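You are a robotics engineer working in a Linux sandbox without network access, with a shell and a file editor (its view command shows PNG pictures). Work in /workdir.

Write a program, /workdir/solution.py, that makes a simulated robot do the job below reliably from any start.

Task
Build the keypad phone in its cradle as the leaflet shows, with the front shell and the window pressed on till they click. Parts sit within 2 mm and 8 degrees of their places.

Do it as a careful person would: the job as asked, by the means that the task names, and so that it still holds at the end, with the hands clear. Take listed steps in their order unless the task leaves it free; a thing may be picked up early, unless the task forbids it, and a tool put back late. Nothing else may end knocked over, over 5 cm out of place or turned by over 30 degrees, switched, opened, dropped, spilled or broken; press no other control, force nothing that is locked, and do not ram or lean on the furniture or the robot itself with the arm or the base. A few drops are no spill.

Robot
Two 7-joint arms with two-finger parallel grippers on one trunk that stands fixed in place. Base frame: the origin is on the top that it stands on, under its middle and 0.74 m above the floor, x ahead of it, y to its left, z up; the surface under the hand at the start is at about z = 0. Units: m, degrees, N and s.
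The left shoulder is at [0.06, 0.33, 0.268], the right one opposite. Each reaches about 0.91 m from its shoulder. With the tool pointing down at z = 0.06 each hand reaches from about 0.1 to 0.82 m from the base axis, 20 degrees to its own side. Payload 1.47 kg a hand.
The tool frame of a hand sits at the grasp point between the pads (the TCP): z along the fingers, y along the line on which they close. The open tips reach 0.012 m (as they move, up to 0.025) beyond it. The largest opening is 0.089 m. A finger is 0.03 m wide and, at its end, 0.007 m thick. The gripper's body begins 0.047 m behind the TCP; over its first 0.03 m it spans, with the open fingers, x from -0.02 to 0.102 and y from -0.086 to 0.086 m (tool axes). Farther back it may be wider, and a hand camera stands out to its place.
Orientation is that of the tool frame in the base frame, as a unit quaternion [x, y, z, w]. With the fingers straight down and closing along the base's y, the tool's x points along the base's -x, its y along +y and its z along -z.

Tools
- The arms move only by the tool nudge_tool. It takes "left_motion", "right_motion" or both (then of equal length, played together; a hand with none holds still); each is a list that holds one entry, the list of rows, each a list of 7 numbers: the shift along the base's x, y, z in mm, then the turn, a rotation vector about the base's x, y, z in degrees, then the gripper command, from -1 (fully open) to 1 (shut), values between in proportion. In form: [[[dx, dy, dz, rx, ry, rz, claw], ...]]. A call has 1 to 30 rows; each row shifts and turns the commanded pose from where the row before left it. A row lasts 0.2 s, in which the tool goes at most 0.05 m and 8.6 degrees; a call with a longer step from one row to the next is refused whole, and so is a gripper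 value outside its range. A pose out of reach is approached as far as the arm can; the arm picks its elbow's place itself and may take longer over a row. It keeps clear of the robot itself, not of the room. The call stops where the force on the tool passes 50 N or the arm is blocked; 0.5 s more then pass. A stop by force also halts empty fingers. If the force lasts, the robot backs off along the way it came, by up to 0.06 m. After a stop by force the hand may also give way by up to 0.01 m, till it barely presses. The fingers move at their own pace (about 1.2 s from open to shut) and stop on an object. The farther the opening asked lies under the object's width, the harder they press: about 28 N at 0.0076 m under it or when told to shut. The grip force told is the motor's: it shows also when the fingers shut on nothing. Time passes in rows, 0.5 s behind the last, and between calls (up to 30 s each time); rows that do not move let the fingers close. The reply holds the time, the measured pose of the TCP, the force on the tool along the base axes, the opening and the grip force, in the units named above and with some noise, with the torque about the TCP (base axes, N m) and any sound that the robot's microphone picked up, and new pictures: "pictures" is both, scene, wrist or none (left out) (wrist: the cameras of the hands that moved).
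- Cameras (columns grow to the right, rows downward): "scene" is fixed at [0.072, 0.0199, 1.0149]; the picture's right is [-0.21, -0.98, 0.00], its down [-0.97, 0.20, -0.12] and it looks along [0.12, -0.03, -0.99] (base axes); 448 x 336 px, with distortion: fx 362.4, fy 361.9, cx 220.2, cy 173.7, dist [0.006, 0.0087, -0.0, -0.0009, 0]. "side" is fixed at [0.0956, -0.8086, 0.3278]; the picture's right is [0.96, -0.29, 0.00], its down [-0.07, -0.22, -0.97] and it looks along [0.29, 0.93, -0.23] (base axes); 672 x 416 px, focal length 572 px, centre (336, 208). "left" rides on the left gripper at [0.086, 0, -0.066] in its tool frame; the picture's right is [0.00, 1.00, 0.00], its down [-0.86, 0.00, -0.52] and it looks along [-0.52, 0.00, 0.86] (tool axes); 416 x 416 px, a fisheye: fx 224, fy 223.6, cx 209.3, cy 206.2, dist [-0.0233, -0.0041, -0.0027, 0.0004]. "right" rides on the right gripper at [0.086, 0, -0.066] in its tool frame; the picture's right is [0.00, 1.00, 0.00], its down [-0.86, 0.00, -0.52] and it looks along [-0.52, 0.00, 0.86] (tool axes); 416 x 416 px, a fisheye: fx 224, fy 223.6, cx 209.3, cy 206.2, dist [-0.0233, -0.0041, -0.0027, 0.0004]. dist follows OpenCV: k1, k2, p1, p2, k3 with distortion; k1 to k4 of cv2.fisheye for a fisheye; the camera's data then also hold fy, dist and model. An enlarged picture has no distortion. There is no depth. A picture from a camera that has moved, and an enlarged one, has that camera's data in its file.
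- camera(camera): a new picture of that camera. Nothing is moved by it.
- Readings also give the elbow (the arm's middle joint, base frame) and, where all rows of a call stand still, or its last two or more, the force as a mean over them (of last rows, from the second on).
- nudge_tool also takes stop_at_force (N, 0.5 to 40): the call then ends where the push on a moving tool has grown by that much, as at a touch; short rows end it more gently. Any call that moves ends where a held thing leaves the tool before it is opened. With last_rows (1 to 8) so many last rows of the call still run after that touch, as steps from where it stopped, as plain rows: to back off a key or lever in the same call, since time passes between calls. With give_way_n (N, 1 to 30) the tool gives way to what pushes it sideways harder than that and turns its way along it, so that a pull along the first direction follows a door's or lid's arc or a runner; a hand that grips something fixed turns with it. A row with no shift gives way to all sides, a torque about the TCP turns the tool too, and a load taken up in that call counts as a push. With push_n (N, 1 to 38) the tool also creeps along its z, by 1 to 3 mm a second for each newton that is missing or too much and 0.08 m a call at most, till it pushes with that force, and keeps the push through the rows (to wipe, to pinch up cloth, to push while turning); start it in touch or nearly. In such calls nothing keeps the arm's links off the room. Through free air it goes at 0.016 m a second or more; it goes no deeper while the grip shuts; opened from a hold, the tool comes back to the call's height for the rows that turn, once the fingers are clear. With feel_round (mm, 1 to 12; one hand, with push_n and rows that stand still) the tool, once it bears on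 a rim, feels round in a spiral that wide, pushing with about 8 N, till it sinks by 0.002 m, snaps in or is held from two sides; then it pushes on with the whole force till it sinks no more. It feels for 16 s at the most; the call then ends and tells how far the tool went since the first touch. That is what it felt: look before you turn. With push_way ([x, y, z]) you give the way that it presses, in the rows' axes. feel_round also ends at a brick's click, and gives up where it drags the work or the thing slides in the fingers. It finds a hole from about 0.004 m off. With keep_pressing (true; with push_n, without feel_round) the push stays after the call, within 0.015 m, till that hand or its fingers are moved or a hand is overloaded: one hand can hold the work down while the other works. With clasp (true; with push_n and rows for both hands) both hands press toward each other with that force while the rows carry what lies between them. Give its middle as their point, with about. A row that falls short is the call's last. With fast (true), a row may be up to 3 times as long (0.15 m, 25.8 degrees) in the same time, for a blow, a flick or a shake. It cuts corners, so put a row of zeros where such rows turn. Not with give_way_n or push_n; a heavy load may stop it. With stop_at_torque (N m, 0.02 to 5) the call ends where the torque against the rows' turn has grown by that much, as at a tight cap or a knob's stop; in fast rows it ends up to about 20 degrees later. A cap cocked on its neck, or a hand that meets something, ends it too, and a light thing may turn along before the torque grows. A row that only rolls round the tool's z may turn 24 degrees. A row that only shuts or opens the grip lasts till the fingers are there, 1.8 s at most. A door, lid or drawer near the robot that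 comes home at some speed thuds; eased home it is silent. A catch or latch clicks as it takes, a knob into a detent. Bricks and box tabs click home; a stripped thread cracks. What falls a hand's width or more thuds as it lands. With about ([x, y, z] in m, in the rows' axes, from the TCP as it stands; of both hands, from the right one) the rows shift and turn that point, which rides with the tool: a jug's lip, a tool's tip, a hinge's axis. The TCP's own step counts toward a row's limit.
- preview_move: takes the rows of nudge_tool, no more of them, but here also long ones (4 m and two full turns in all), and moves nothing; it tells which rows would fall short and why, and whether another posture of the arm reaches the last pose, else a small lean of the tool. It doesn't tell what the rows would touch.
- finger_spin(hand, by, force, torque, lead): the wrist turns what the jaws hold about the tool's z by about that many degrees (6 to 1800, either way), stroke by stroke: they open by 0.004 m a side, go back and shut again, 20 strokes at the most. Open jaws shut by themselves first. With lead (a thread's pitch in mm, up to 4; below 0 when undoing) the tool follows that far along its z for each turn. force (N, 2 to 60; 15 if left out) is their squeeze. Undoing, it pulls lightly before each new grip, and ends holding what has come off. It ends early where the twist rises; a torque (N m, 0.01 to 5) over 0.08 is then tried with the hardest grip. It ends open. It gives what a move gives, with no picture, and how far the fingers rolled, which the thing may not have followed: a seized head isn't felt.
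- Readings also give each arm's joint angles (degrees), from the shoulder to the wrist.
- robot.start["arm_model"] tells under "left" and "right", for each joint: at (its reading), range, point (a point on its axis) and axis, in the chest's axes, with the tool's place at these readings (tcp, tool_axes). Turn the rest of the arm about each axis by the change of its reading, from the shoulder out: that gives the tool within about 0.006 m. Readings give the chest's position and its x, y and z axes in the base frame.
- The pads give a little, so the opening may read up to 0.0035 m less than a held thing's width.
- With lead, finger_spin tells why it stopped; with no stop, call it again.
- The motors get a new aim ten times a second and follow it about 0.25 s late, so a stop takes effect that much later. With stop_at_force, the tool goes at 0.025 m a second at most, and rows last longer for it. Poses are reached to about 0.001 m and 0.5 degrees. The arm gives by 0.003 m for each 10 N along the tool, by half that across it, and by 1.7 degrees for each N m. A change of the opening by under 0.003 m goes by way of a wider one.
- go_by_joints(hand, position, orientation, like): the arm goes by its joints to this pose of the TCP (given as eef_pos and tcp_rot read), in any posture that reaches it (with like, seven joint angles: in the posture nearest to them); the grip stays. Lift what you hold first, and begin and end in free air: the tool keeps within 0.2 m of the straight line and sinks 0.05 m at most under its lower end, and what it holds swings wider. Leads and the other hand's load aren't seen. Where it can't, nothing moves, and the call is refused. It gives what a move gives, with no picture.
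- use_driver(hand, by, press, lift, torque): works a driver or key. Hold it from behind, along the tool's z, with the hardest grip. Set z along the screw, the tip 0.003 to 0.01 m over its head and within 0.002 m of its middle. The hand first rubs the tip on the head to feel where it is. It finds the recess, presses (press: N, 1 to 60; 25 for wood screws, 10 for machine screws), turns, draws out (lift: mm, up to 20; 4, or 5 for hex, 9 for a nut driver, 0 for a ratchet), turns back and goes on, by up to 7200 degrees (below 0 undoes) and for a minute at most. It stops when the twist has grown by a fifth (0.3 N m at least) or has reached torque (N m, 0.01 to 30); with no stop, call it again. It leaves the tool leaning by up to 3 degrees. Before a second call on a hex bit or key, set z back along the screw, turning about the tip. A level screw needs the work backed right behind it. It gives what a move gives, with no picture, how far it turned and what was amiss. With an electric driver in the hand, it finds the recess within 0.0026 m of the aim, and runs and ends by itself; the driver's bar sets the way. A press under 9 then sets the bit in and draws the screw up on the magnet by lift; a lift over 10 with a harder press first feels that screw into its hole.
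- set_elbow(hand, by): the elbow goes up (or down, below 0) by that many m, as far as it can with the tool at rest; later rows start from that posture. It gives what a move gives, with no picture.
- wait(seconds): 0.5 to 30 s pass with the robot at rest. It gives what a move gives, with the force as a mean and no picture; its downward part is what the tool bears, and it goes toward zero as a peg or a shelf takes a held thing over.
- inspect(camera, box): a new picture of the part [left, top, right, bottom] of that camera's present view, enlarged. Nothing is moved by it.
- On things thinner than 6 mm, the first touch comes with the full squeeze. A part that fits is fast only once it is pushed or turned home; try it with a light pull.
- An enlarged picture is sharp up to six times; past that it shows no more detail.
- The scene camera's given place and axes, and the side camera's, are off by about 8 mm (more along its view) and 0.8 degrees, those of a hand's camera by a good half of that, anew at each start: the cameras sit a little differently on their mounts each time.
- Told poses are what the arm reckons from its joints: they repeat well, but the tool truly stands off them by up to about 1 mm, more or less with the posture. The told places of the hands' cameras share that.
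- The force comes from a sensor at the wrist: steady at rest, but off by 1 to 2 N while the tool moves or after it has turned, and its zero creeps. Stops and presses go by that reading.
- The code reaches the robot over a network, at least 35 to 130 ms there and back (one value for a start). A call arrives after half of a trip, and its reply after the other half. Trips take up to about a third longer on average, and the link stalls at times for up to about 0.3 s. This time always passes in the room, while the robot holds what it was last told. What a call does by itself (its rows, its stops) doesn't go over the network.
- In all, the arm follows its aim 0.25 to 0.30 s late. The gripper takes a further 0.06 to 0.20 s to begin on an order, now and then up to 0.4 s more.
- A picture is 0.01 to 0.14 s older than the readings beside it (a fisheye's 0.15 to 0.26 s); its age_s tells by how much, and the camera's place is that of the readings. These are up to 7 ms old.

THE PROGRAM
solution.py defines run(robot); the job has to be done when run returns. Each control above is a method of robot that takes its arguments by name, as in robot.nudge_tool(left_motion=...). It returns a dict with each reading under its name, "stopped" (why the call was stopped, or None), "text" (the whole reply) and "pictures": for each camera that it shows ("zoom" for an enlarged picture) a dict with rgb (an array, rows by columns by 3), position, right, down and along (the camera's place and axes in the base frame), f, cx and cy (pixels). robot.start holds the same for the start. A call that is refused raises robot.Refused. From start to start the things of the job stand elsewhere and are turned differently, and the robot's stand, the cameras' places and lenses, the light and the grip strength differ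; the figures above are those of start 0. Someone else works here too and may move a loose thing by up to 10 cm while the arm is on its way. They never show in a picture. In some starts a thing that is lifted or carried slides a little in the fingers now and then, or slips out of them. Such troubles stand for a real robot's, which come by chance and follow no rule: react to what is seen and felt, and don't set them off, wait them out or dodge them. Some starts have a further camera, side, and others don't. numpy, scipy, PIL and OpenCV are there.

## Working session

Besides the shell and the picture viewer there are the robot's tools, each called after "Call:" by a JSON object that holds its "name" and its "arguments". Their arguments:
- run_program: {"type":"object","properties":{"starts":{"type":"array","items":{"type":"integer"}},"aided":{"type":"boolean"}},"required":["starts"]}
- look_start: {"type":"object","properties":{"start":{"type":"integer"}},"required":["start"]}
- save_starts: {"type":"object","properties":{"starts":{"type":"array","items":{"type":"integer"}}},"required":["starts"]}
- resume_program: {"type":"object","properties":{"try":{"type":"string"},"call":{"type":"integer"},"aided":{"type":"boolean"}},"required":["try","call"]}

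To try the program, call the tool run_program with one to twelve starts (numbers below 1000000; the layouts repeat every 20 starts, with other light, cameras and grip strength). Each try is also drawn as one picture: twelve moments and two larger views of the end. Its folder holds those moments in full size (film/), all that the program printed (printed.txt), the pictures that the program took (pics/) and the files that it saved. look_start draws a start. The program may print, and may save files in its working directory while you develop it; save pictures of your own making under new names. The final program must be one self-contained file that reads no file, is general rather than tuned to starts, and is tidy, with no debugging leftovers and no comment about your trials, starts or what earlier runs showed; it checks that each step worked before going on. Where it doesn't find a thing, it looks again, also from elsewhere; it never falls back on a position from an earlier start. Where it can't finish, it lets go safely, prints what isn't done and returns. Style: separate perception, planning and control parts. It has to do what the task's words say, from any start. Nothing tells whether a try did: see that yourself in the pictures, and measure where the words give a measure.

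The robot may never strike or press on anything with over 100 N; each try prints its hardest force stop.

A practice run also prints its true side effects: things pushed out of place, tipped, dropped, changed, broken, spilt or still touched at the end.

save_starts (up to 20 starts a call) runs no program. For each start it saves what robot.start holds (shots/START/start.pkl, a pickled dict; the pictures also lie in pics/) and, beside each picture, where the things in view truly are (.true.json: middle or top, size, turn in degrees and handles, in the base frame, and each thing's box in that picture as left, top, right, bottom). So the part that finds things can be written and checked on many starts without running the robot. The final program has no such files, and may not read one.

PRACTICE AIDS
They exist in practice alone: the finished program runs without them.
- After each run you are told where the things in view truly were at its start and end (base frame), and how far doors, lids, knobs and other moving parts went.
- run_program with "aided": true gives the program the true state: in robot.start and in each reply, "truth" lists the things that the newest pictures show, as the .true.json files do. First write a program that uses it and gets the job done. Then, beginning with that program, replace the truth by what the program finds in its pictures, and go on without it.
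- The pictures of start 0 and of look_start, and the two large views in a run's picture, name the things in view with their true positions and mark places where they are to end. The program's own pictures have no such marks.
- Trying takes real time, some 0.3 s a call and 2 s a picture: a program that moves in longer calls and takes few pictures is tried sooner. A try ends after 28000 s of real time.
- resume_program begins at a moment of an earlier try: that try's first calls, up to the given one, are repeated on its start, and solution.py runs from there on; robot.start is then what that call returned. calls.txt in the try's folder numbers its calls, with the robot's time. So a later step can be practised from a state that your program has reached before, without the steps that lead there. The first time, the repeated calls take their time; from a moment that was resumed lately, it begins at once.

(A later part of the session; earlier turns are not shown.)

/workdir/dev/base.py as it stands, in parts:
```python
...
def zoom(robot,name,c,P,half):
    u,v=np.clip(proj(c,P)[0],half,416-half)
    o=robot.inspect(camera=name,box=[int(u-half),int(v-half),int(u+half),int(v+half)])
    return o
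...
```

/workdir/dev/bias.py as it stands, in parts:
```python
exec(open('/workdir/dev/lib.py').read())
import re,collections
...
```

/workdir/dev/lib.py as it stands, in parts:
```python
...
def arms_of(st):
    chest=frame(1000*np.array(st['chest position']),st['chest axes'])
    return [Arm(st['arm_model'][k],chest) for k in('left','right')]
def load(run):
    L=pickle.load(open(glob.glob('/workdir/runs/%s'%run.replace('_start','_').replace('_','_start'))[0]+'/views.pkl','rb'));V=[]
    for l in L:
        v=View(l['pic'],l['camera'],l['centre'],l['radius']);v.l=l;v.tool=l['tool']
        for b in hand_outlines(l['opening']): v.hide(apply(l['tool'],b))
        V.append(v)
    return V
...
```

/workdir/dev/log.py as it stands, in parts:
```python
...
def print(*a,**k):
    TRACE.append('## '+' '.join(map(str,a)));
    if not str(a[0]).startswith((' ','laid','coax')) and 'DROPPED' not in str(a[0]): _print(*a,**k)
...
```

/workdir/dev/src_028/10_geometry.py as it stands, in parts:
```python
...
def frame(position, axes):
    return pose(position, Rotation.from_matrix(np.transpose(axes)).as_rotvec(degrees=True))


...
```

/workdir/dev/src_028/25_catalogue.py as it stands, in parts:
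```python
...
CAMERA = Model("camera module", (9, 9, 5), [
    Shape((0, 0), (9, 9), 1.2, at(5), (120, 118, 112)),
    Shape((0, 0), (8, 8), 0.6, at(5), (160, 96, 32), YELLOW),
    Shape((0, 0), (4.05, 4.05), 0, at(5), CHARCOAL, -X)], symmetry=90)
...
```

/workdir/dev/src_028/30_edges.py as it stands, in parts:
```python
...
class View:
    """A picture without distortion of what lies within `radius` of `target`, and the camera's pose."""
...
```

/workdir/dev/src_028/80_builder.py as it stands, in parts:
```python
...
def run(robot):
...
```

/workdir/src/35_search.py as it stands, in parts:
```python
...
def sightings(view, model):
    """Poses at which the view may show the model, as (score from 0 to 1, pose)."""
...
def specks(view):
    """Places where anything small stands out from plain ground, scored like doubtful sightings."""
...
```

```bash
cd /workdir; awk '/v147 in hand/{f=1} f{print; n++} n>16{exit}' runs/029_start104/trace.txt | cut -c1-200; echo; awk '/v119 seat/{f=1} f{print; n++} /===== display/{exit}' runs/029_start102/trace.txt | cut -c1-200; grep -n "50 N\|passed" runs/029_start102/trace.txt | cut -c1-220
```

```text
##    v147 in hand 0.77 [-0.2 -0.1  0.   0.   0.   0. ] TRUE 293,20,41 y-90 t0 exp [293.2  19.8  39.8]
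##    v148 seat 0.30 [0. 0. 0.]
858 r nudge [  0.1   0.2 -11.8] {'stop_at_force': 3} pos [293.2  20.3  51. ] F [0.1, 0.0, 0.4] open 46.8/41.0 g12  
860 r nudge [ 0.  0. -9.] {'stop_at_force': 3} pos [293.6  20.2  47.5] F [-0.2, -1.1, -0.8] open 46.8/41.0 g12 stopped in row 8 (right hand): the force on the tool changed by as much as  snap
##    heard snap
##    feel True [ 0.3 -0.1  5.3]
861 r nudge [-0.3  0.9  3.7] {'stop_at_force': 3} pos [293.4  21.7  51.7] F [-0.2, -0.2, -1.1] open 46.8/41.0 g12  
862 r nudge [-0.  -0.4 -0.3] {'stop_at_force': 4} pos [293.2  20.8  51.4] F [0.0, 0.5, -0.5] open 46.8/41.0 g12  
864 r nudge [ 0.  0. -9.] {'stop_at_force': 3} pos [293.1  20.6  49.7] F [0.1, -1.3, 0.3] open 46.8/41.0 g12 stopped in row 4 (right hand): the force on the tool changed by as much as  
##    feel True [-0.2 -0.5  7.5]
864 r nudge [ 0.2 -1.1  1.6] {'stop_at_force': 3} pos [293.   19.6  51.2] F [0.0, 0.2, -0.6] open 46.8/41.0 g12  
865 r nudge [ 0.2 -0.1  0. ] {'stop_at_force': 4} pos [293.1  19.5  50.8] F [-0.1, 0.0, -0.4] open 46.8/41.0 g12  
867 r nudge [ 0.  0. -9.] {'stop_at_force': 3} pos [293.1  19.8  47.3] F [-0.3, 0.0, 0.5] open 46.8/41.0 g13 stopped in row 7 (right hand): the force on the tool changed by as much as  
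##    feel True [-0.2  0.3  5. ]
868 r nudge [1.  0.5 3.9] {'stop_at_force': 3} pos [294.2  19.6  50.5] F [0.0, 0.1, -1.4] open 46.8/41.0 g12  
869 r nudge [-0.1  0.5  0.5] {'stop_at_force': 4} pos [294.3  20.6  51.7] F [0.0, -0.3, -0.2] open 46.8/41.0 g12  
870 r nudge [-0.1 -0.2 -0.3] {'stop_at_force': 4} pos [294.2  20.5  51.1] F [0.1, 0.1, -0.9] open 46.8/41.0 g12  

##    v119 seat 0.36 [ 0.1  0.5 -0.1]
691 l nudge [-0.2  0.5 -9.7] {'stop_at_force': 3} pos [293.7  74.4  53.4] F [0.4, 0.0, 0.2] open 14.1/8.0 g12  
692 l nudge [ 0.  0. -3.] {'stop_at_force': 3} pos [293.8  74.6  49.9] F [-0.1, -0.2, 0.2] open 14.1/8.0 g12  
693 l nudge [-0.2 -0.3  0.3] {'stop_at_force': 4} pos [293.3  73.9  50.4] F [0.1, -0.2, -0.4] open 14.1/8.0 g12  
694 l nudge [ 0.2  0.2 -0.1] {'stop_at_force': 4} pos [293.8  74.   50.8] F [0.2, 0.3, 0.0] open 14.1/8.0 g12  
695 l nudge [-0.2  0.1 -0.4] {'stop_at_force': 4} pos [293.7  74.5  49.8] F [-0.1, 0.1, 0.2] open 14.1/8.0 g12  
##    settle False 4 [ 0.1  0.3 -0.5]
697 l nudge [0. 0. 0.]  pos [293.6  74.5  49.7] F [-0.2, 0.0, 0.1] open 18.2/18.0 g0  
698 l nudge [ 0.   0.  13.3]  pos [293.1  74.5  63.3] F [-0.1, -0.2, -0.1] open 18.2/18.0 g0  
##    v120 confirm 0.41 [-0.5  0.  -3.2]
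702 l nudge [0. 0. 0.]  pos [293.1  74.5  63.2] F [-0.2, -0.3, -0.3] open 0.0/0.6 g14  
703 l go_by [0 0 0]  pos [294.3  70.   65.3] F [-0.2, 0.0, -0.1] open 0.0/0.6 g15  
704 l nudge [  0.   0. -12.] {'stop_at_force': 3} pos [294.4  70.5  53.8] F [-0.1, 0.0, 0.0] open 0.0/0.6 g14  
706 l nudge [ 0.   0.  -7.5] {'stop_at_force': 3} pos [294.5  70.3  50.4] F [0.5, -0.1, 0.5] open 0.0/0.6 g15 stopped in row 7 (left hand): the force on the tool changed by as much as w 
##    touch 0.6
708 l nudge [0. 0. 0.] {'push_n': 8} pos [294.   70.4  49.1] F [0.8, -0.4, 1.5] open 0.0/0.6 g14  
709 l nudge [0. 0. 0.]  pos [294.1  70.2  49. ] F [1.5, -0.3, 3.8] open 0.0/0.6 g14  
710 l nudge [ 0.  0. 14.]  pos [294.2  70.5  60.9] F [0.0, 0.0, 0.1] open 0.0/0.6 g15  
711 l go_by [0 0 0]  pos [293.9  70.4  65.5] F [0.1, 0.0, -0.2] open 0.0/0.6 g15  
713 l nudge [  0.   0. -12.] {'stop_at_force': 3} pos [294.2  70.4  53.6] F [0.3, 0.2, 0.5] open 0.0/0.6 g14  
715 l nudge [ 0.   0.  -7.5] {'stop_at_force': 3} pos [294.3  70.4  49.2] F [-0.3, -0.2, 0.1] open 0.0/0.6 g14 stopped in row 8 (left hand): the force on the tool changed by as much as w 
##    touch -0.6
716 l nudge [ 0.   0.  13.8]  pos [294.1  70.7  62.7] F [0.0, -0.1, -0.6] open 0.0/0.6 g15  
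718 l nudge [0. 0. 0.]  pos [294.1  70.6  62.8] F [0.0, -0.2, -0.5] open 60.5/60.0 g0  
##    v121 seat 0.53 [-0.1 -0.5  0.1]
##    v122 confirm 0.71 [ 0.3  0.3 -1. ]
##    PRESSED -0.57 0
##    off [-0.3 -0.3  1. ]
##    done TRUE 293,71,23 y-90 t0
##    ===== display t=719 real 1348
752:1102 l nudge [-0.9 -2.1  0. ] {'push_n': 4} pos [294.   97.1  54. ] F [-0.1, 0.3, 1.1] open 16.3/17.0 g0 stopped in row 4 (left hand): the force on the tool passed its limit at 50  
```

```bash
cd /workdir
grep -n "while " src/*.py; free -m | head -2; cat > dev/pics.py <<'E'
import sys,glob,cv2,numpy as np,os
d='/workdir/runs/'+sys.argv[1].replace('_','_start')+'/pics/'
F=sorted(glob.glob(d+'*zoom.png'),key=lambda f:int(os.path.basename(f).split('_')[0]))
ids=[k for a in sys.argv[2:] for k in (range(int(a.split('-')[0]),int(a.split('-')[-1])+1))];S=330 if len(ids)<9 else 220;n=1320//S
ims=[cv2.putText(cv2.resize(cv2.imread(F[k]),(S,S),interpolation=cv2.INTER_AREA),'%d/%s'%(k,os.path.basename(F[k]).split('_')[0]),(2,14),0,.5,(0,255,255)) for k in ids]
ims+=[0*ims[0]]*(-len(ims)%n);cv2.imwrite('/workdir/v/a.png',np.vstack([np.hstack(ims[k:k+n]) for k in range(0,len(ims),n)]));print(len(F))
E
python3 dev/pics.py 029_107 50-79
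```

```text
src/50_arms.py:194:        while frontier:
src/60_hand.py:107:        """Presses down with the fingers, which already touch, and meanwhile takes the steps."""
               total        used        free      shared  buff/cache   available
Mem:            3984         330        3702          13         151        3654
405
```

View /workdir/v/a.png

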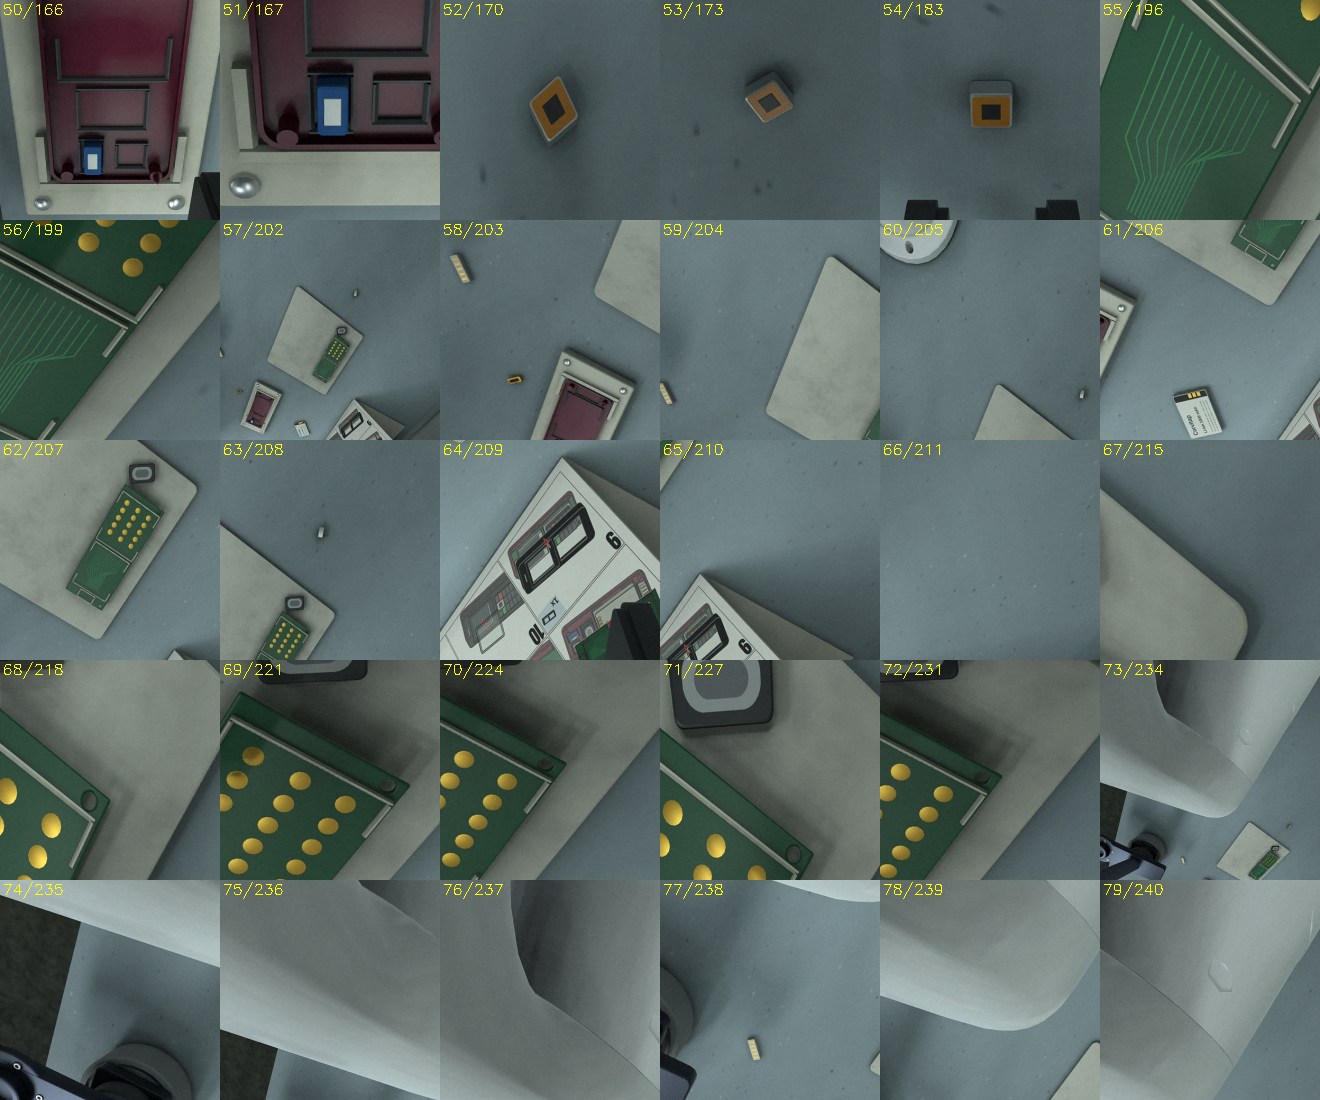

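```bash
cd /workdir; cat runs/029_start107/pics/208_zoom.json; echo; sed -n 1,60p src/30_edges.py; cat > dev/told.py <<'E'
exec(open('/workdir/dev/lib.py').read())
import json,os
def told(run):
    d='/workdir/runs/'+run.replace('_','_start')+'/pics/';V=[]
    for f in sorted(glob.glob(d+'*zoom.png'),key=lambda f:int(os.path.basename(f).split('_')[0])):
        j=json.load(open(f[:-3]+'json'));cam=frame(1000*np.array(j['position']),[j[k] for k in('right','down','along')])
        ray=cam[:3,:3]@[(208-j['cx'])/j['f'],(208-j['cy'])/j['f'],1];s=(5-cam[2,3])/ray[2]
        V.append((f,j,cam,cam[:3,3]+s*ray,208*s/j['f']))
    return V
def view_of(v,radius=None):
    f,j,cam,c,r=v;return View({**j,'rgb':cv2.imread(f)[...,::-1].copy()},cam,c,radius or r)
E
cat > /tmp/t.py <<'E'
exec(open('/workdir/dev/told.py').read())
V=told('029_107');v=view_of(V[63],100)
sp=specks(v);print([(round(s,3),T[:3,3].round()) for s,T in sp]);p=sp[0][1][:3,3]
print([(k,x[3].round(),round(x[4])) for k,x in enumerate(V) if x[4]<45 and np.linalg.norm(x[3]-p)<40])
print('picked at',V[53][3],'slip at',V[55][3])
for k in range(58,67):
    v=view_of(V[k],100);print(k,[(round(float(s),2),*T[:2,3].round().tolist()) for s,T in sightings(v,CAMERA)],[(round(float(s),3),*T[:2,3].round().tolist()) for s,T in specks(v)])
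E
python3 /tmp/t.py
```

```text
{"position": [0.307, 0.2022, 0.4108], "right": [0.8579, 0.5138, -0.0025], "down": [0.4412, -0.7341, 0.5162], "along": [0.2634, -0.4439, -0.8565], "f": 564.1, "cx": 93.4, "cy": 632.2, "age_s": 0.219}
# --------------------------------------------------------------------------------------
# Perception: pictures, and fitting a model's edges to them
# --------------------------------------------------------------------------------------

class View:
    """A picture without distortion of what lies within `radius` of `target`, and the camera's pose."""

    def __init__(self, picture, camera, target, radius):
        self.rgb = cv2.GaussianBlur(picture["rgb"].astype(np.float32), (0, 0), 0.7)
        self.focal = picture["f"]
        self.centre = np.array([picture["cx"], picture["cy"]])
        self.camera, self.target, self.radius = camera, target, radius
        self.visible = np.pad(np.ones(np.array(self.rgb.shape[:2]) - 6, np.uint8), 3)

    def hide(self, corners):
        """Leaves out of the picture what lies behind the convex body with these corners."""
        cv2.fillConvexPoly(self.visible, cv2.convexHull(self.project(corners).astype(np.int32)), 0)

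    def project(self, points):
        local = (points - self.camera[:3, 3]) @ self.camera[:3, :3]
        return local[..., :2] / np.maximum(local[..., 2:], 1.0) * self.focal + self.centre

    def contains(self, pixels):
        index = np.clip(pixels + 0.5, 0, np.array(self.visible.shape[::-1]) - 1).astype(int)
        return self.visible[index[..., 1], index[..., 0]] > 0

    def colours(self, pixels):
        """The colours at a two-dimensional array of pixels."""
        return cv2.remap(self.rgb, pixels.astype(np.float32), None, cv2.INTER_LINEAR,
                         borderMode=cv2.BORDER_REPLICATE)

    def pixel_size(self, point):
        return max((point - self.camera[:3, 3]) @ self.camera[:3, 2], 1.0) / self.focal


def fisheye_box(lens, points):
    """The box of a hand camera's picture whose enlargement shows the points, given in the camera's frame."""
    slopes = points[:, :2] / points[:, 2:]
    half = max(np.ptp(slopes, axis=0).max() / 2, 0.16)
    corners = (slopes.min(axis=0) + slopes.max(axis=0)) / 2 + half * np.array([(-1, -1), (-1, 1), (1, -1), (1, 1)])
    angle = np.arctan(np.linalg.norm(corners, axis=1, keepdims=True))
    bent = angle * np.polyval([*lens["dist"][::-1], 1], angle ** 2)
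    pixels = unit(corners) * bent * lens["f"] + (lens["cx"], lens["cy"])
    box = np.clip(np.sort(pixels, axis=0)[1:3], [[0], [50]], len(lens["rgb"]) - np.array([[50], [0]]))
    return box.round().astype(int).ravel().tolist()


def outline_in(view, model, T):
    """The points of a model that form its edges in a picture, and the outward normals there in the picture."""
    rims = view.project(apply(T, model.rims))
    top = model.rims[:, 0]
    along = unit(view.project(apply(T, top + 0.1 * np.cross(Z, model.normals))) - rims[:, 0])
    outward = view.project(apply(T, top + 0.1 * model.normals)) - rims[:, 0]
    normals = along[:, ::-1] * [1, -1]
    normals *= np.sign(np.sum(normals * outward, axis=1))[:, None]
    outermost = np.argmax(np.sum(rims * normals[:, None], axis=2), axis=1)
    return model.rims[np.arange(len(rims)), outermost], normals


class Edges:
[(np.float32(0.592), array([325., 277.,   5.])), (np.float32(0.56), array([338., 183.,   5.])), (np.float32(0.559), array([377., 228.,   5.])), (np.float32(0.554), array([361., 182.,   5.])), (np.float32(0.552), array([331., 207.,   5.])), (np.float32(0.552), array([354., 201.,   5.])), (np.float32(0.545), array([373., 198.,   5.])), (np.float32(0.544), array([344., 217.,   5.]))]
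[(52, array([332., 309.,   5.]), 26), (53, array([334., 310.,   5.]), 26), (54, array([330., 308.,   5.]), 23), (401, array([330., 284.,   5.]), 25), (402, array([326., 280.,   5.]), 26), (403, array([336., 283.,   5.]), 24), (404, array([331., 279.,   5.]), 24)]
picked at [333.89 310.39   5.  ] slip at [349.13 129.95   5.  ]
58 [(0.51, 178.0, -50.0), (0.44, 227.0, -26.0), (0.39, 261.0, -26.0), (0.28, 223.0, -59.0)] [(0.6, 116.0, 18.0), (0.588, 177.0, -53.0), (0.584, 271.0, 6.0), (0.582, 223.0, 6.0), (0.581, 260.0, -29.0), (0.568, 227.0, -29.0), (0.568, 271.0, -10.0), (0.556, 234.0, -9.0)]
59 [] [(0.573, 230.0, 232.0)]
60 [] [(0.571, 231.0, 232.0), (0.552, 102.0, 285.0)]
61 [(0.43, 363.0, -56.0), (0.35, 368.0, -48.0), (0.32, 357.0, -60.0), (0.27, 269.0, -16.0)] [(0.633, 353.0, -68.0), (0.607, 398.0, -69.0), (0.593, 370.0, -51.0), (0.587, 271.0, 6.0), (0.548, 360.0, 87.0), (0.547, 381.0, -78.0), (0.546, 385.0, 78.0), (0.544, 340.0, 87.0)]
62 [(0.28, 350.0, 159.0), (0.28, 350.0, 166.0), (0.28, 361.0, 173.0), (0.28, 361.0, 166.0)] [(0.562, 336.0, 156.0), (0.561, 338.0, 183.0), (0.559, 360.0, 183.0), (0.559, 359.0, 162.0), (0.555, 371.0, 229.0), (0.553, 367.0, 199.0), (0.551, 322.0, 105.0), (0.55, 330.0, 207.0)]
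63 [(0.3, 362.0, 180.0), (0.31, 351.0, 180.0), (0.32, 334.0, 181.0)] [(0.592, 325.0, 277.0), (0.56, 338.0, 183.0), (0.559, 377.0, 228.0), (0.554, 361.0, 182.0), (0.552, 331.0, 207.0), (0.552, 354.0, 201.0), (0.545, 373.0, 198.0), (0.544, 344.0, 217.0)]
64 [(0.36, 485.0, 19.0), (0.35, 493.0, 22.0), (0.26, 562.0, -45.0), (0.26, 563.0, -38.0)] [(0.707, 541.0, 48.0), (0.654, 499.0, -3.0), (0.637, 546.0, -73.0), (0.623, 507.0, 36.0), (0.614, 507.0, -28.0), (0.604, 540.0, -50.0), (0.592, 516.0, -4.0), (0.592, 535.0, -34.0)]
65 [(0.28, 531.0, 56.0)] [(0.588, 516.0, 48.0), (0.571, 493.0, 57.0), (0.565, 542.0, 67.0), (0.564, 482.0, 84.0), (0.564, 503.0, 78.0), (0.562, 524.0, 72.0), (0.557, 477.0, 63.0), (0.557, 457.0, 93.0)]
66 [] []
```

```bash
cd /workdir; cat > /tmp/t.py <<'E'
exec(open('/workdir/dev/told.py').read())
V=told('029_107');k=55;out=[]
while k<len(V):
    x=V[k]
    if x[4]>150: out.append('\n%d SCAN(%d,%d)'%(k,*x[3][:2]));k+=10
    else: out.append('%d,%d'%tuple(x[3][:2]));k+=1
print('\n'.join(l[:110] for l in ' '.join(out).split('\n')))
E
python3 /tmp/t.py; python3 dev/pics.py 029_107 397-404
```

```text
349,129 365,135 
57 SCAN(313,197) 370,228 366,198 354,186 368,188 352,201 368,191 
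73 SCAN(60,273) 324,186 332,188 -142,117 -126,121 
87 SCAN(65,-199) -32,-326 176,-284 312,-252 326,-246 
101 SCAN(232,-283) 346,-528 356,-526 190,-528 206,-525 367,-359 367,-342 
117 SCAN(229,-115) 366,88 352,96 370,50 331,-215 339,-210 
132 SCAN(300,95) 355,82 349,90 323,101 329,89 346,214 333,216 245,-6 243,-9 220,-7 212,0 269,-6 272,0 245,-30 
193 SCAN(398,209) 335,200 332,191 359,198 347,194 366,195 386,229 
209 SCAN(146,302) 373,232 368,199 366,195 368,90 353,96 
224 SCAN(145,-88) -27,-370 -40,-346 245,-419 238,-415 244,-414 
239 SCAN(344,-389) 199,-527 201,-525 199,-296 199,-298 194,-294 261,-547 244,-546 
256 SCAN(423,-75) 521,108 388,70 326,105 
269 SCAN(425,174) 328,187 337,183 354,203 338,214 373,103 362,88 248,-1 226,-18 223,-1 202,-5 273,-1 266,-7 24
334 SCAN(350,223) 401,-72 392,-77 349,187 383,-52 368,-64 380,-59 244,4 219,4 213,-7 270,4 244,-19 250,-30 219
389 SCAN(395,221) 399,-70 393,-73 329,284 326,280 336,282 331,279
405
```

View /workdir/v/a.png

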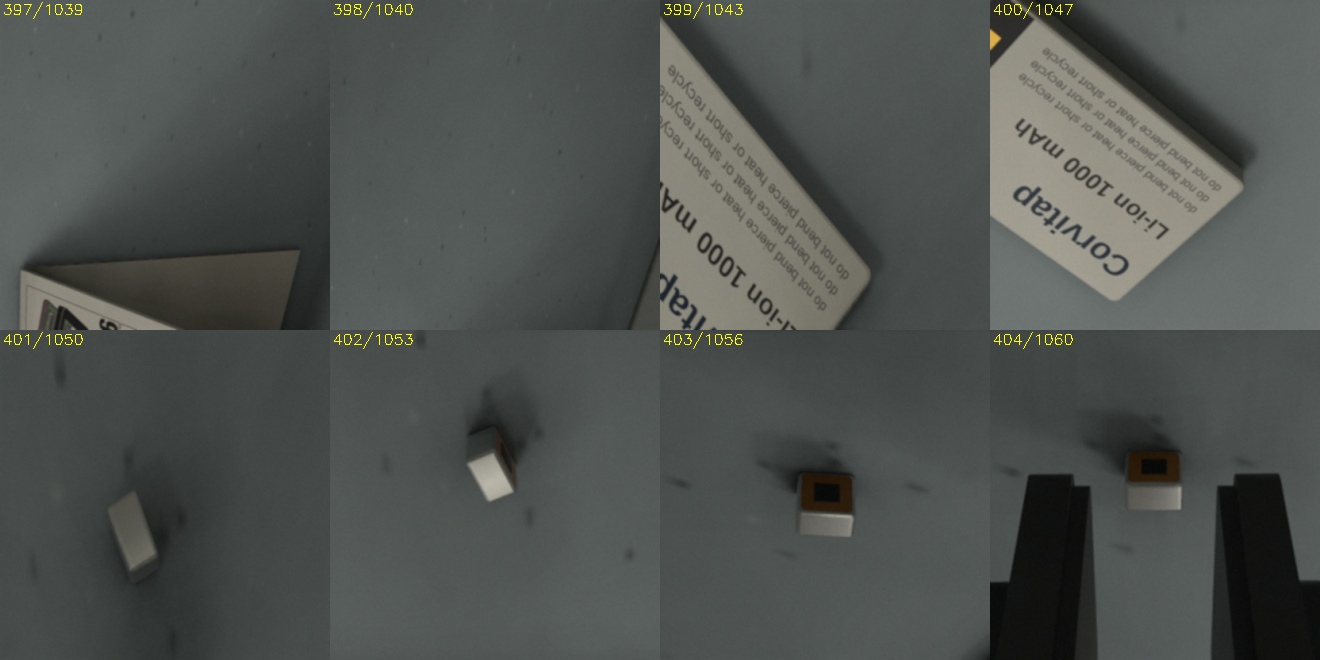

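```bash
cd /workdir && wc -l src/*.py && cat src/80_builder.py
```

```text
    12 src/00_head.py
    83 src/10_geometry.py
   110 src/20_models.py
   150 src/25_catalogue.py
   156 src/30_edges.py
   276 src/35_search.py
   243 src/50_arms.py
   204 src/55_grasps.py
   194 src/60_hand.py
   261 src/70_bench.py
   326 src/80_builder.py
  2015 total
# --------------------------------------------------------------------------------------
# Control: building the phone
# --------------------------------------------------------------------------------------

TRIES_PER_PART = 18
NEARLY_SEATED = (4.5, 25)           # mm and degrees from which a part can be slid into its seat


class Builder:
    """Takes the leaflet's steps, and checks each before the next."""

    def __init__(self, robot):
        self.bench = Bench(robot)
        self.failed_grips = []          # the tool's poses at which the present part was not got hold of
        self.setbacks = 0               # how often that part was started over; each eases the checks a little

    def plan(self, model, seat=None):
        """The hand and the grasp with which to take the part, if possible right to the seat given; or Nones."""
        bench, choices = self.bench, []
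        T = bench.lying[model]

        def cost(grasp):
            goal = T @ grasp.tool
            return grasp.cost + 2.5 * sum(np.linalg.norm(goal[:3, 3] - failed[:3, 3]) < 8
                                          and abs(goal[:3, 1] @ failed[:3, 1]) > 0.98 for failed in self.failed_grips)

        others, hands = bench.things(bench.active, without=model), bench.by_ease(T[:3, 3])
        special = [] if model in SEATS else [*rolling_grasps(model, T, others)]
        if model.is_thin:
            special = [grasp for grasp in corner_grasps(model, T, others)
                       if has_room_for_hand(T @ grasp.tool, grasp.opening, others, bench.room)]
        for step, margin, good_enough in ((90, 1.2, COST_OF_REGRASP), (6, 1.2, 2 * COST_OF_REGRASP), (6, 0.4, np.inf)):
            options = sorted([*special, *grasps(model, T, others, seat, step, margin)], key=cost)
            for rank, hand in enumerate(hands):
                for grasp in options:
                    places = [T] if grasp.seat_yaw is None else [T, bench.seat(hand, model) @ turn(Z, grasp.seat_yaw)]
                    if all(hand.can_reach(place @ grasp.tool, grasp.opening) for place in places):
                        choices.append((cost(grasp) + rank, hand, grasp))
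                        break
            if any(choice[0] < good_enough for choice in choices):
                break
        return min(choices, key=score_of)[1:] if choices else (None, None)

    @staticmethod
    def touch(hand, model, goal):
        """Sets the fingertips on the part. Returns how far above the goal they met it."""
        hand.set_opening(touching_opening(model))
        hand.travel(hovering(goal))
        if not hand.settle(moved(goal, 4 * Z), 0.7) and not hand.feel(moved(goal, -3.5 * Z)):
            raise Mishap(f"the fingers did not meet the {model.name}")
        return hand.tool[2, 3] - goal[2, 3]

    def pressing_pose(self, hand, model, T, way=0 * X):
        """The handiest pose for pressing on the part that lies at T, from which the hand can go the way given."""
        choices = [(aside + np.linalg.norm(difference(goal, hand.tool)[3:]) / 12, goal)
                   for aside, goal in pressing_poses(model, T, self.bench.things(hand, without=model))
                   if all(hand.can_reach(end, touching_opening(model)) for end in (goal, moved(goal, way)))]
        if not choices:
            raise Refusal(f"the fingers cannot get at the {model.name}")
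        return min(choices, key=score_of)[1]

    def pick(self, hand, model, grasp):
        """Takes the part up, and returns its pose in the tool's frame.

        Touch tells a part's height better than sight does, so one bound for its seat is felt first.
        """
        bench, T = self.bench, self.bench.lying[model]
        bench.use(hand)
        self.failed_grips.append(T @ grasp.tool)
        if grasp.seat_yaw is not None:
            T = moved(T, Z * self.touch(hand, model, touching(model, T, T @ grasp.tool)))
            hand.rise()
        hand.set_opening(grasp.opening)
        hand.travel(hovering(T @ grasp.tool))
        T = bench.lying[model] = bench.confirm(hand, model, T)
        goal = T @ grasp.tool
        if not hand.settle(goal @ pose((grasp.bite + 2.5) / goal[2, 2] * Z), 0.6):
            if grasp.seat_yaw is None:
                hand.feel(moved(goal, -1.5 * Z))
            else:
                hand.settle(goal, 0.7, 0.35)
        if hand.tool[2, 3] - goal[2, 3] > 1:
            raise Mishap(f"something is in the fingers' way beside the {model.name}")
        hand.grip(model, grasp.width)
        held = inverse(hand.tool) @ T
        self.failed_grips.pop()
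        hand.rise()
        return moved(held, -Y * apply(held, model.top)[1])

    def lay_down(self, hand, model, grasp, held, goal):
        """Lowers the held part at the tool's pose given until it rests, and lets go."""
        hand.travel(hovering(goal))
        if not hand.feel(moved(goal, 8 * Z), step=4):
            hand.feel(moved(goal, -4 * Z))
        T = hand.tool @ held
        self.bench.lying[model] = flat(*T[:3, 3], yaw_of(T))
        hand.set_opening(grasp.opening + 2)
        hand.rise()

    def raised_places(self, hand, model):
        """Poses at which a thin part lies with its edges free: on a vacant stand, or in its seat."""
        bench = self.bench
        for stand in (stand for stand in STANDS.values() if stand in bench.lying):
            top = bench.lying[stand] @ pose(stand.top)
            if not bench.is_taken(model, top):
                yaws = itertools.product((0, 12, -12), range(0, 360, model.symmetry // 2))
                yield from (top @ turn(Z, askew + yaw) for askew, yaw in yaws)
        yield from (bench.seat(hand, model) @ turn(Z, yaw) for yaw in range(0, 360, model.symmetry))

    def free_spot(self, hand, model, grasp, held):
        """A pose of the tool at which the held part can be laid down, to be taken anew."""
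        bench, now = self.bench, hand.tool @ turn(Y, grasp.roll)
        lowest = np.r_[apply(now @ held, model.corners), apply(now, finger_sweep(0, grasp.opening))][:, 2].min()
        foot, others = np.r_[apply(now @ held, model.top)[:2], lowest], bench.things(hand, without=model)
        raised = [T @ inverse(held) for T in self.raised_places(hand, model)] if model.is_thin else []
        on_table = (flat(*place, yaw) @ moved(now, -foot)
                    for place in free_places(model, bench.things(hand), bench.room, hand.phone[:3, 3])
                    for yaw in (0, 45, -45, 90, -90, 135, -135, 180))
        for goal in itertools.chain(raised, on_table):
            if not (grasp.roll or grasp.is_low) or has_room_for_hand(goal, grasp.opening, others, bench.room):
                if hand.can_reach(hovering(goal) if grasp.roll else goal, grasp.opening):
                    return goal
        return bench.lying[model] @ inverse(held)

    def insert(self, hand, model, grasp, held):
        """Sets the held part into its seat and lets go. Returns False, still holding it, if it will not go in."""
        bench, seat_turn = self.bench, turn(Z, grasp.seat_yaw)
        hand.travel(hovering(bench.seat(hand, model) @ seat_turn @ inverse(held)))
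        seen = in_fingers(hand.view(apply(hand.tool @ held, model.top), model.radius + 7), model, hand.tool, held)
        slide = difference(seen, hand.tool @ held)
        if np.linalg.norm(slide[:3]) > 1.6 + 0.2 * self.setbacks or np.linalg.norm(slide[3:5]) > 3:
            return False
        held = inverse(hand.tool) @ seen
        bench.sight_seat(hand, model, hand.tool @ held)
        goal = bench.seat(hand, model) @ seat_turn @ inverse(held)
        if not (self.poise(hand, goal, grasp.drop) if grasp.drop else self.feel_in(hand, goal)):
            return False
        bench.lying[model] = goal @ held
        hand.set_opening(grasp.width + ROOM_TO_RELEASE)
        hand.rise()
        return True

    @staticmethod
    def poise(hand, goal, drop):
        """Holds a part just over its pocket, touching nothing. Tells whether that worked."""
        hand.settle(moved(goal, (drop + 3) * Z), 0.8)
        return any(not hand.settle(moved(goal, (drop + higher) * Z), 0.3, 0.4) for higher in (0, 0.5, 1))

    @staticmethod
    def feel_in(hand, goal):
        """Lowers a part onto its seat, trying a little to each side if it catches. Tells whether that worked."""
        for way in (0 * X, X, -X, Y, -Y):
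            aim = goal @ pose(0.8 * way)
            if not hand.settle(moved(aim, 7 * Z), 0.3):
                hand.feel(moved(aim, -2 * Z))
            if hand.tool[2, 3] - goal[2, 3] < (2 if hand.load in CLICKING else 1.3):
                return True
        return False

    def bring(self, model):
        """Takes the part to its seat, or to where it can be taken better. Tells whether it is in its seat."""
        bench = self.bench
        is_bound_for_seat = model in SEATS and not bench.is_at_seat(bench.active, model, NEARLY_SEATED)
        hand, grasp = self.plan(model, bench.seat(bench.active, model) if is_bound_for_seat else None)
        if grasp is None or len(self.failed_grips) > 3:
            self.failed_grips.clear()
            self.make_room(model)
            return False
        try:
            held = self.pick(hand, model, grasp)
            if grasp.seat_yaw is None:
                self.lay_down(hand, model, grasp, held, self.free_spot(hand, model, grasp, held))
            elif self.insert(hand, model, grasp, held):
                return True
            else:
                self.lay_down(hand, model, grasp, held, bench.lying[model] @ inverse(held))
        except Slip:
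            bench.lying[model] = flat(*apply(hand.tool, 24 * Z)[:2], 8)
            raise
        return False

    def coax(self, hand, model):
        """Slides a part from the edge of its seat into it, under the fingertips, and rubs a large one round."""
        T, seat = self.bench.lying[model], self.bench.seat(hand, model, like=self.bench.lying[model])
        self.touch(hand, model, self.pressing_pose(hand, model, T))
        way = np.r_[seat[:2, 3] - T[:2, 3], 0]
        steps = [np.r_[way + 2 * unit(way), Z * wrap(yaw_of(seat) - yaw_of(T))] / 6] * 6
        if not model.is_small:
            steps += [np.r_[apply(turn(Z, yaw), 1.2 * unit(way)), 0, 0, 0] for yaw in range(105, 465, 30)]
        hand.push(4, steps)
        hand.withdraw()
        self.bench.lying[model] = seat

    def drag_clear(self, model):
        """Draws a part that the fingers cannot get round into the open, under the fingertips."""
        bench, T = self.bench, self.bench.lying[model]
        way = way_into_the_open(model, T, bench.things(bench.active, without=model), bench.room)
        for hand in bench.by_ease(T[:3, 3]):
            with contextlib.suppress(Refusal):
                goal = self.pressing_pose(hand, model, T, way)
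                self.touch(bench.use(hand), model, goal)
                hand.push(4, [np.r_[way / 24, 0, 0, 0]] * 24)
                hand.rise()
                bench.lying[model] = moved(T, 0.8 * way)
                return
        raise Mishap(f"no hand can get at the {model.name}")

    def press_home(self, hand, model):
        """Presses on the part in its seat with the fingertips, till it clicks if it is one that does."""
        bench, leeway = self.bench, 2.5 if model in CLICKING else 1.5
        T = bench.lying[model] = bench.confirm(hand, model, bench.lying[model])
        if not bench.is_at_seat(hand, model, (leeway + 1, 10)):
            raise Mishap(f"the {model.name} lies beside its seat")
        expected = self.pressing_pose(hand, model, bench.seat(hand, model, like=T))
        height = self.touch(hand, model, expected)
        for force in (10, 20, 32) if model in CLICKING else (8,):
            if not hand.clicks if model in CLICKING else height > 0.6:
                hand.push(force)
                height = self.touch(hand, model, expected)
        hand.withdraw()
        bench.sight_seat(hand, model, T)
        bench.lying[model] = bench.confirm(hand, model, bench.seat(hand, model, like=T))
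        print("   PRESSED", round(height, 2), hand.clicks)
        if not -2.5 < height < leeway / 2 + 0.02 * self.setbacks or not bench.is_at_seat(hand, model, (leeway, 6)):
            raise Mishap(f"the {model.name} does not sit in its seat")
        if model in CLICKING and not hand.clicks:
            raise Mishap(f"the {model.name} has not clicked")
        bench.built[model] = inverse(hand.phone) @ bench.lying.pop(model)

    def shift_on_stand(self, model, corner):
        """Sets a part toward one corner of its stand, to bare what may lie under its overhang."""
        bench, stand = self.bench, STANDS[model]
        hand, grasp = self.plan(model) if bench.locate(model) else (None, None)
        if grasp:
            held = self.pick(hand, model, grasp)
            place = bench.lying[stand] @ pose((corner[0] * (stand.size[0] / 2 - 9), corner[1] * 5, stand.size[2]))
            self.lay_down(hand, model, grasp, held, place @ inverse(held))

    def make_room(self, model):
        """Frees a part that the fingers cannot get round."""
        for cover in self.bench.on_stands() if model.is_small else ():
            place = apply(inverse(self.bench.lying[cover]), self.bench.lying[model][:3, 3])
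            if cover.solids[0].distance(place) < 1 and place[2] < 0:
                return self.shift_on_stand(cover, -np.sign(place))
        return self.drag_clear(model)

    def find(self, model):
        """Locates the part, if need be under the overhang of another. Returns what it lies there as."""
        bench = self.bench
        if body := bench.locate(model):
            return body
        for cover, corner in itertools.product(bench.on_stands() if model.is_small else (), ((1, 1), (-1, -1))):
            self.persist(self.shift_on_stand, cover, corner)
            if body := bench.locate(model, [bench.lying[STANDS[cover]][:3, 3]]):
                return body
        bench.disturbed.add(model)
        if body := bench.locate(model):
            return body
        raise Mishap(f"the {model.name} is nowhere to be seen")

    def install(self, model):
        """Gets the part into its seat, starting over as often as something goes wrong."""
        bench, coaxed = self.bench, 0
        self.failed_grips.clear()
        bench.room.shunned.clear()
        for hand in bench.hands:
            hand.clicks = 0
        for self.setbacks in range(TRIES_PER_PART):
            body = self.find(model)
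            try:
                if body is model and coaxed < 2 and bench.is_at_seat(bench.active, model, NEARLY_SEATED):
                    coaxed += 1
                    self.coax(bench.active, model)
                else:
                    coaxed = 0
                    if not self.bring(body):
                        continue
                return self.press_home(bench.active, model)
            except Mishap as mishap:
                print(f"Trying again: {mishap}.")
                self.let_go()
        raise Mishap(f"the {model.name} would not go in")

    def let_go(self):
        """Sets down whatever is still held, right where the hand is, and lifts the hand."""
        hand = self.bench.active
        if hand is not None:
            with contextlib.suppress(Slip):
                if hand.load:
                    hand.feel(moved(hand.aim, Z * (15 - hand.aim[2, 3])), step=3)
            hand.set_opening(min(hand.opening + ROOM_TO_RELEASE, FULL_OPENING))
            hand.rise()

    def persist(self, step, *arguments):
        """Takes a step, and again if it goes wrong."""
        for _ in range(3):
            try:
                return step(*arguments)
            except Mishap as mishap:
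                print(f"Trying again: {mishap}.")
                self.let_go()
        return step(*arguments)

    def build(self):
        bench = self.bench
        for step in (bench.clear_hands, bench.find_cradle, bench.find_leaflet):
            self.persist(step)
        for hand in bench.by_ease(bench.cradle[:3, 3]):
            self.persist(bench.calibrate, hand)
        self.persist(bench.survey)
        for model in SEATS:
            self.install(model)


def run(robot):
    builder = Builder(robot)
    try:
        builder.build()
    except Mishap as mishap:
        print(f"Giving up: {mishap}.")
    finally:
        with contextlib.suppress(Mishap):
            builder.let_go()
            builder.bench.use(None)
    missing = [model.name for model in SEATS if model not in builder.bench.built]
    print(f"Not done: {', '.join(missing)}." if missing else "The phone is built.")
```

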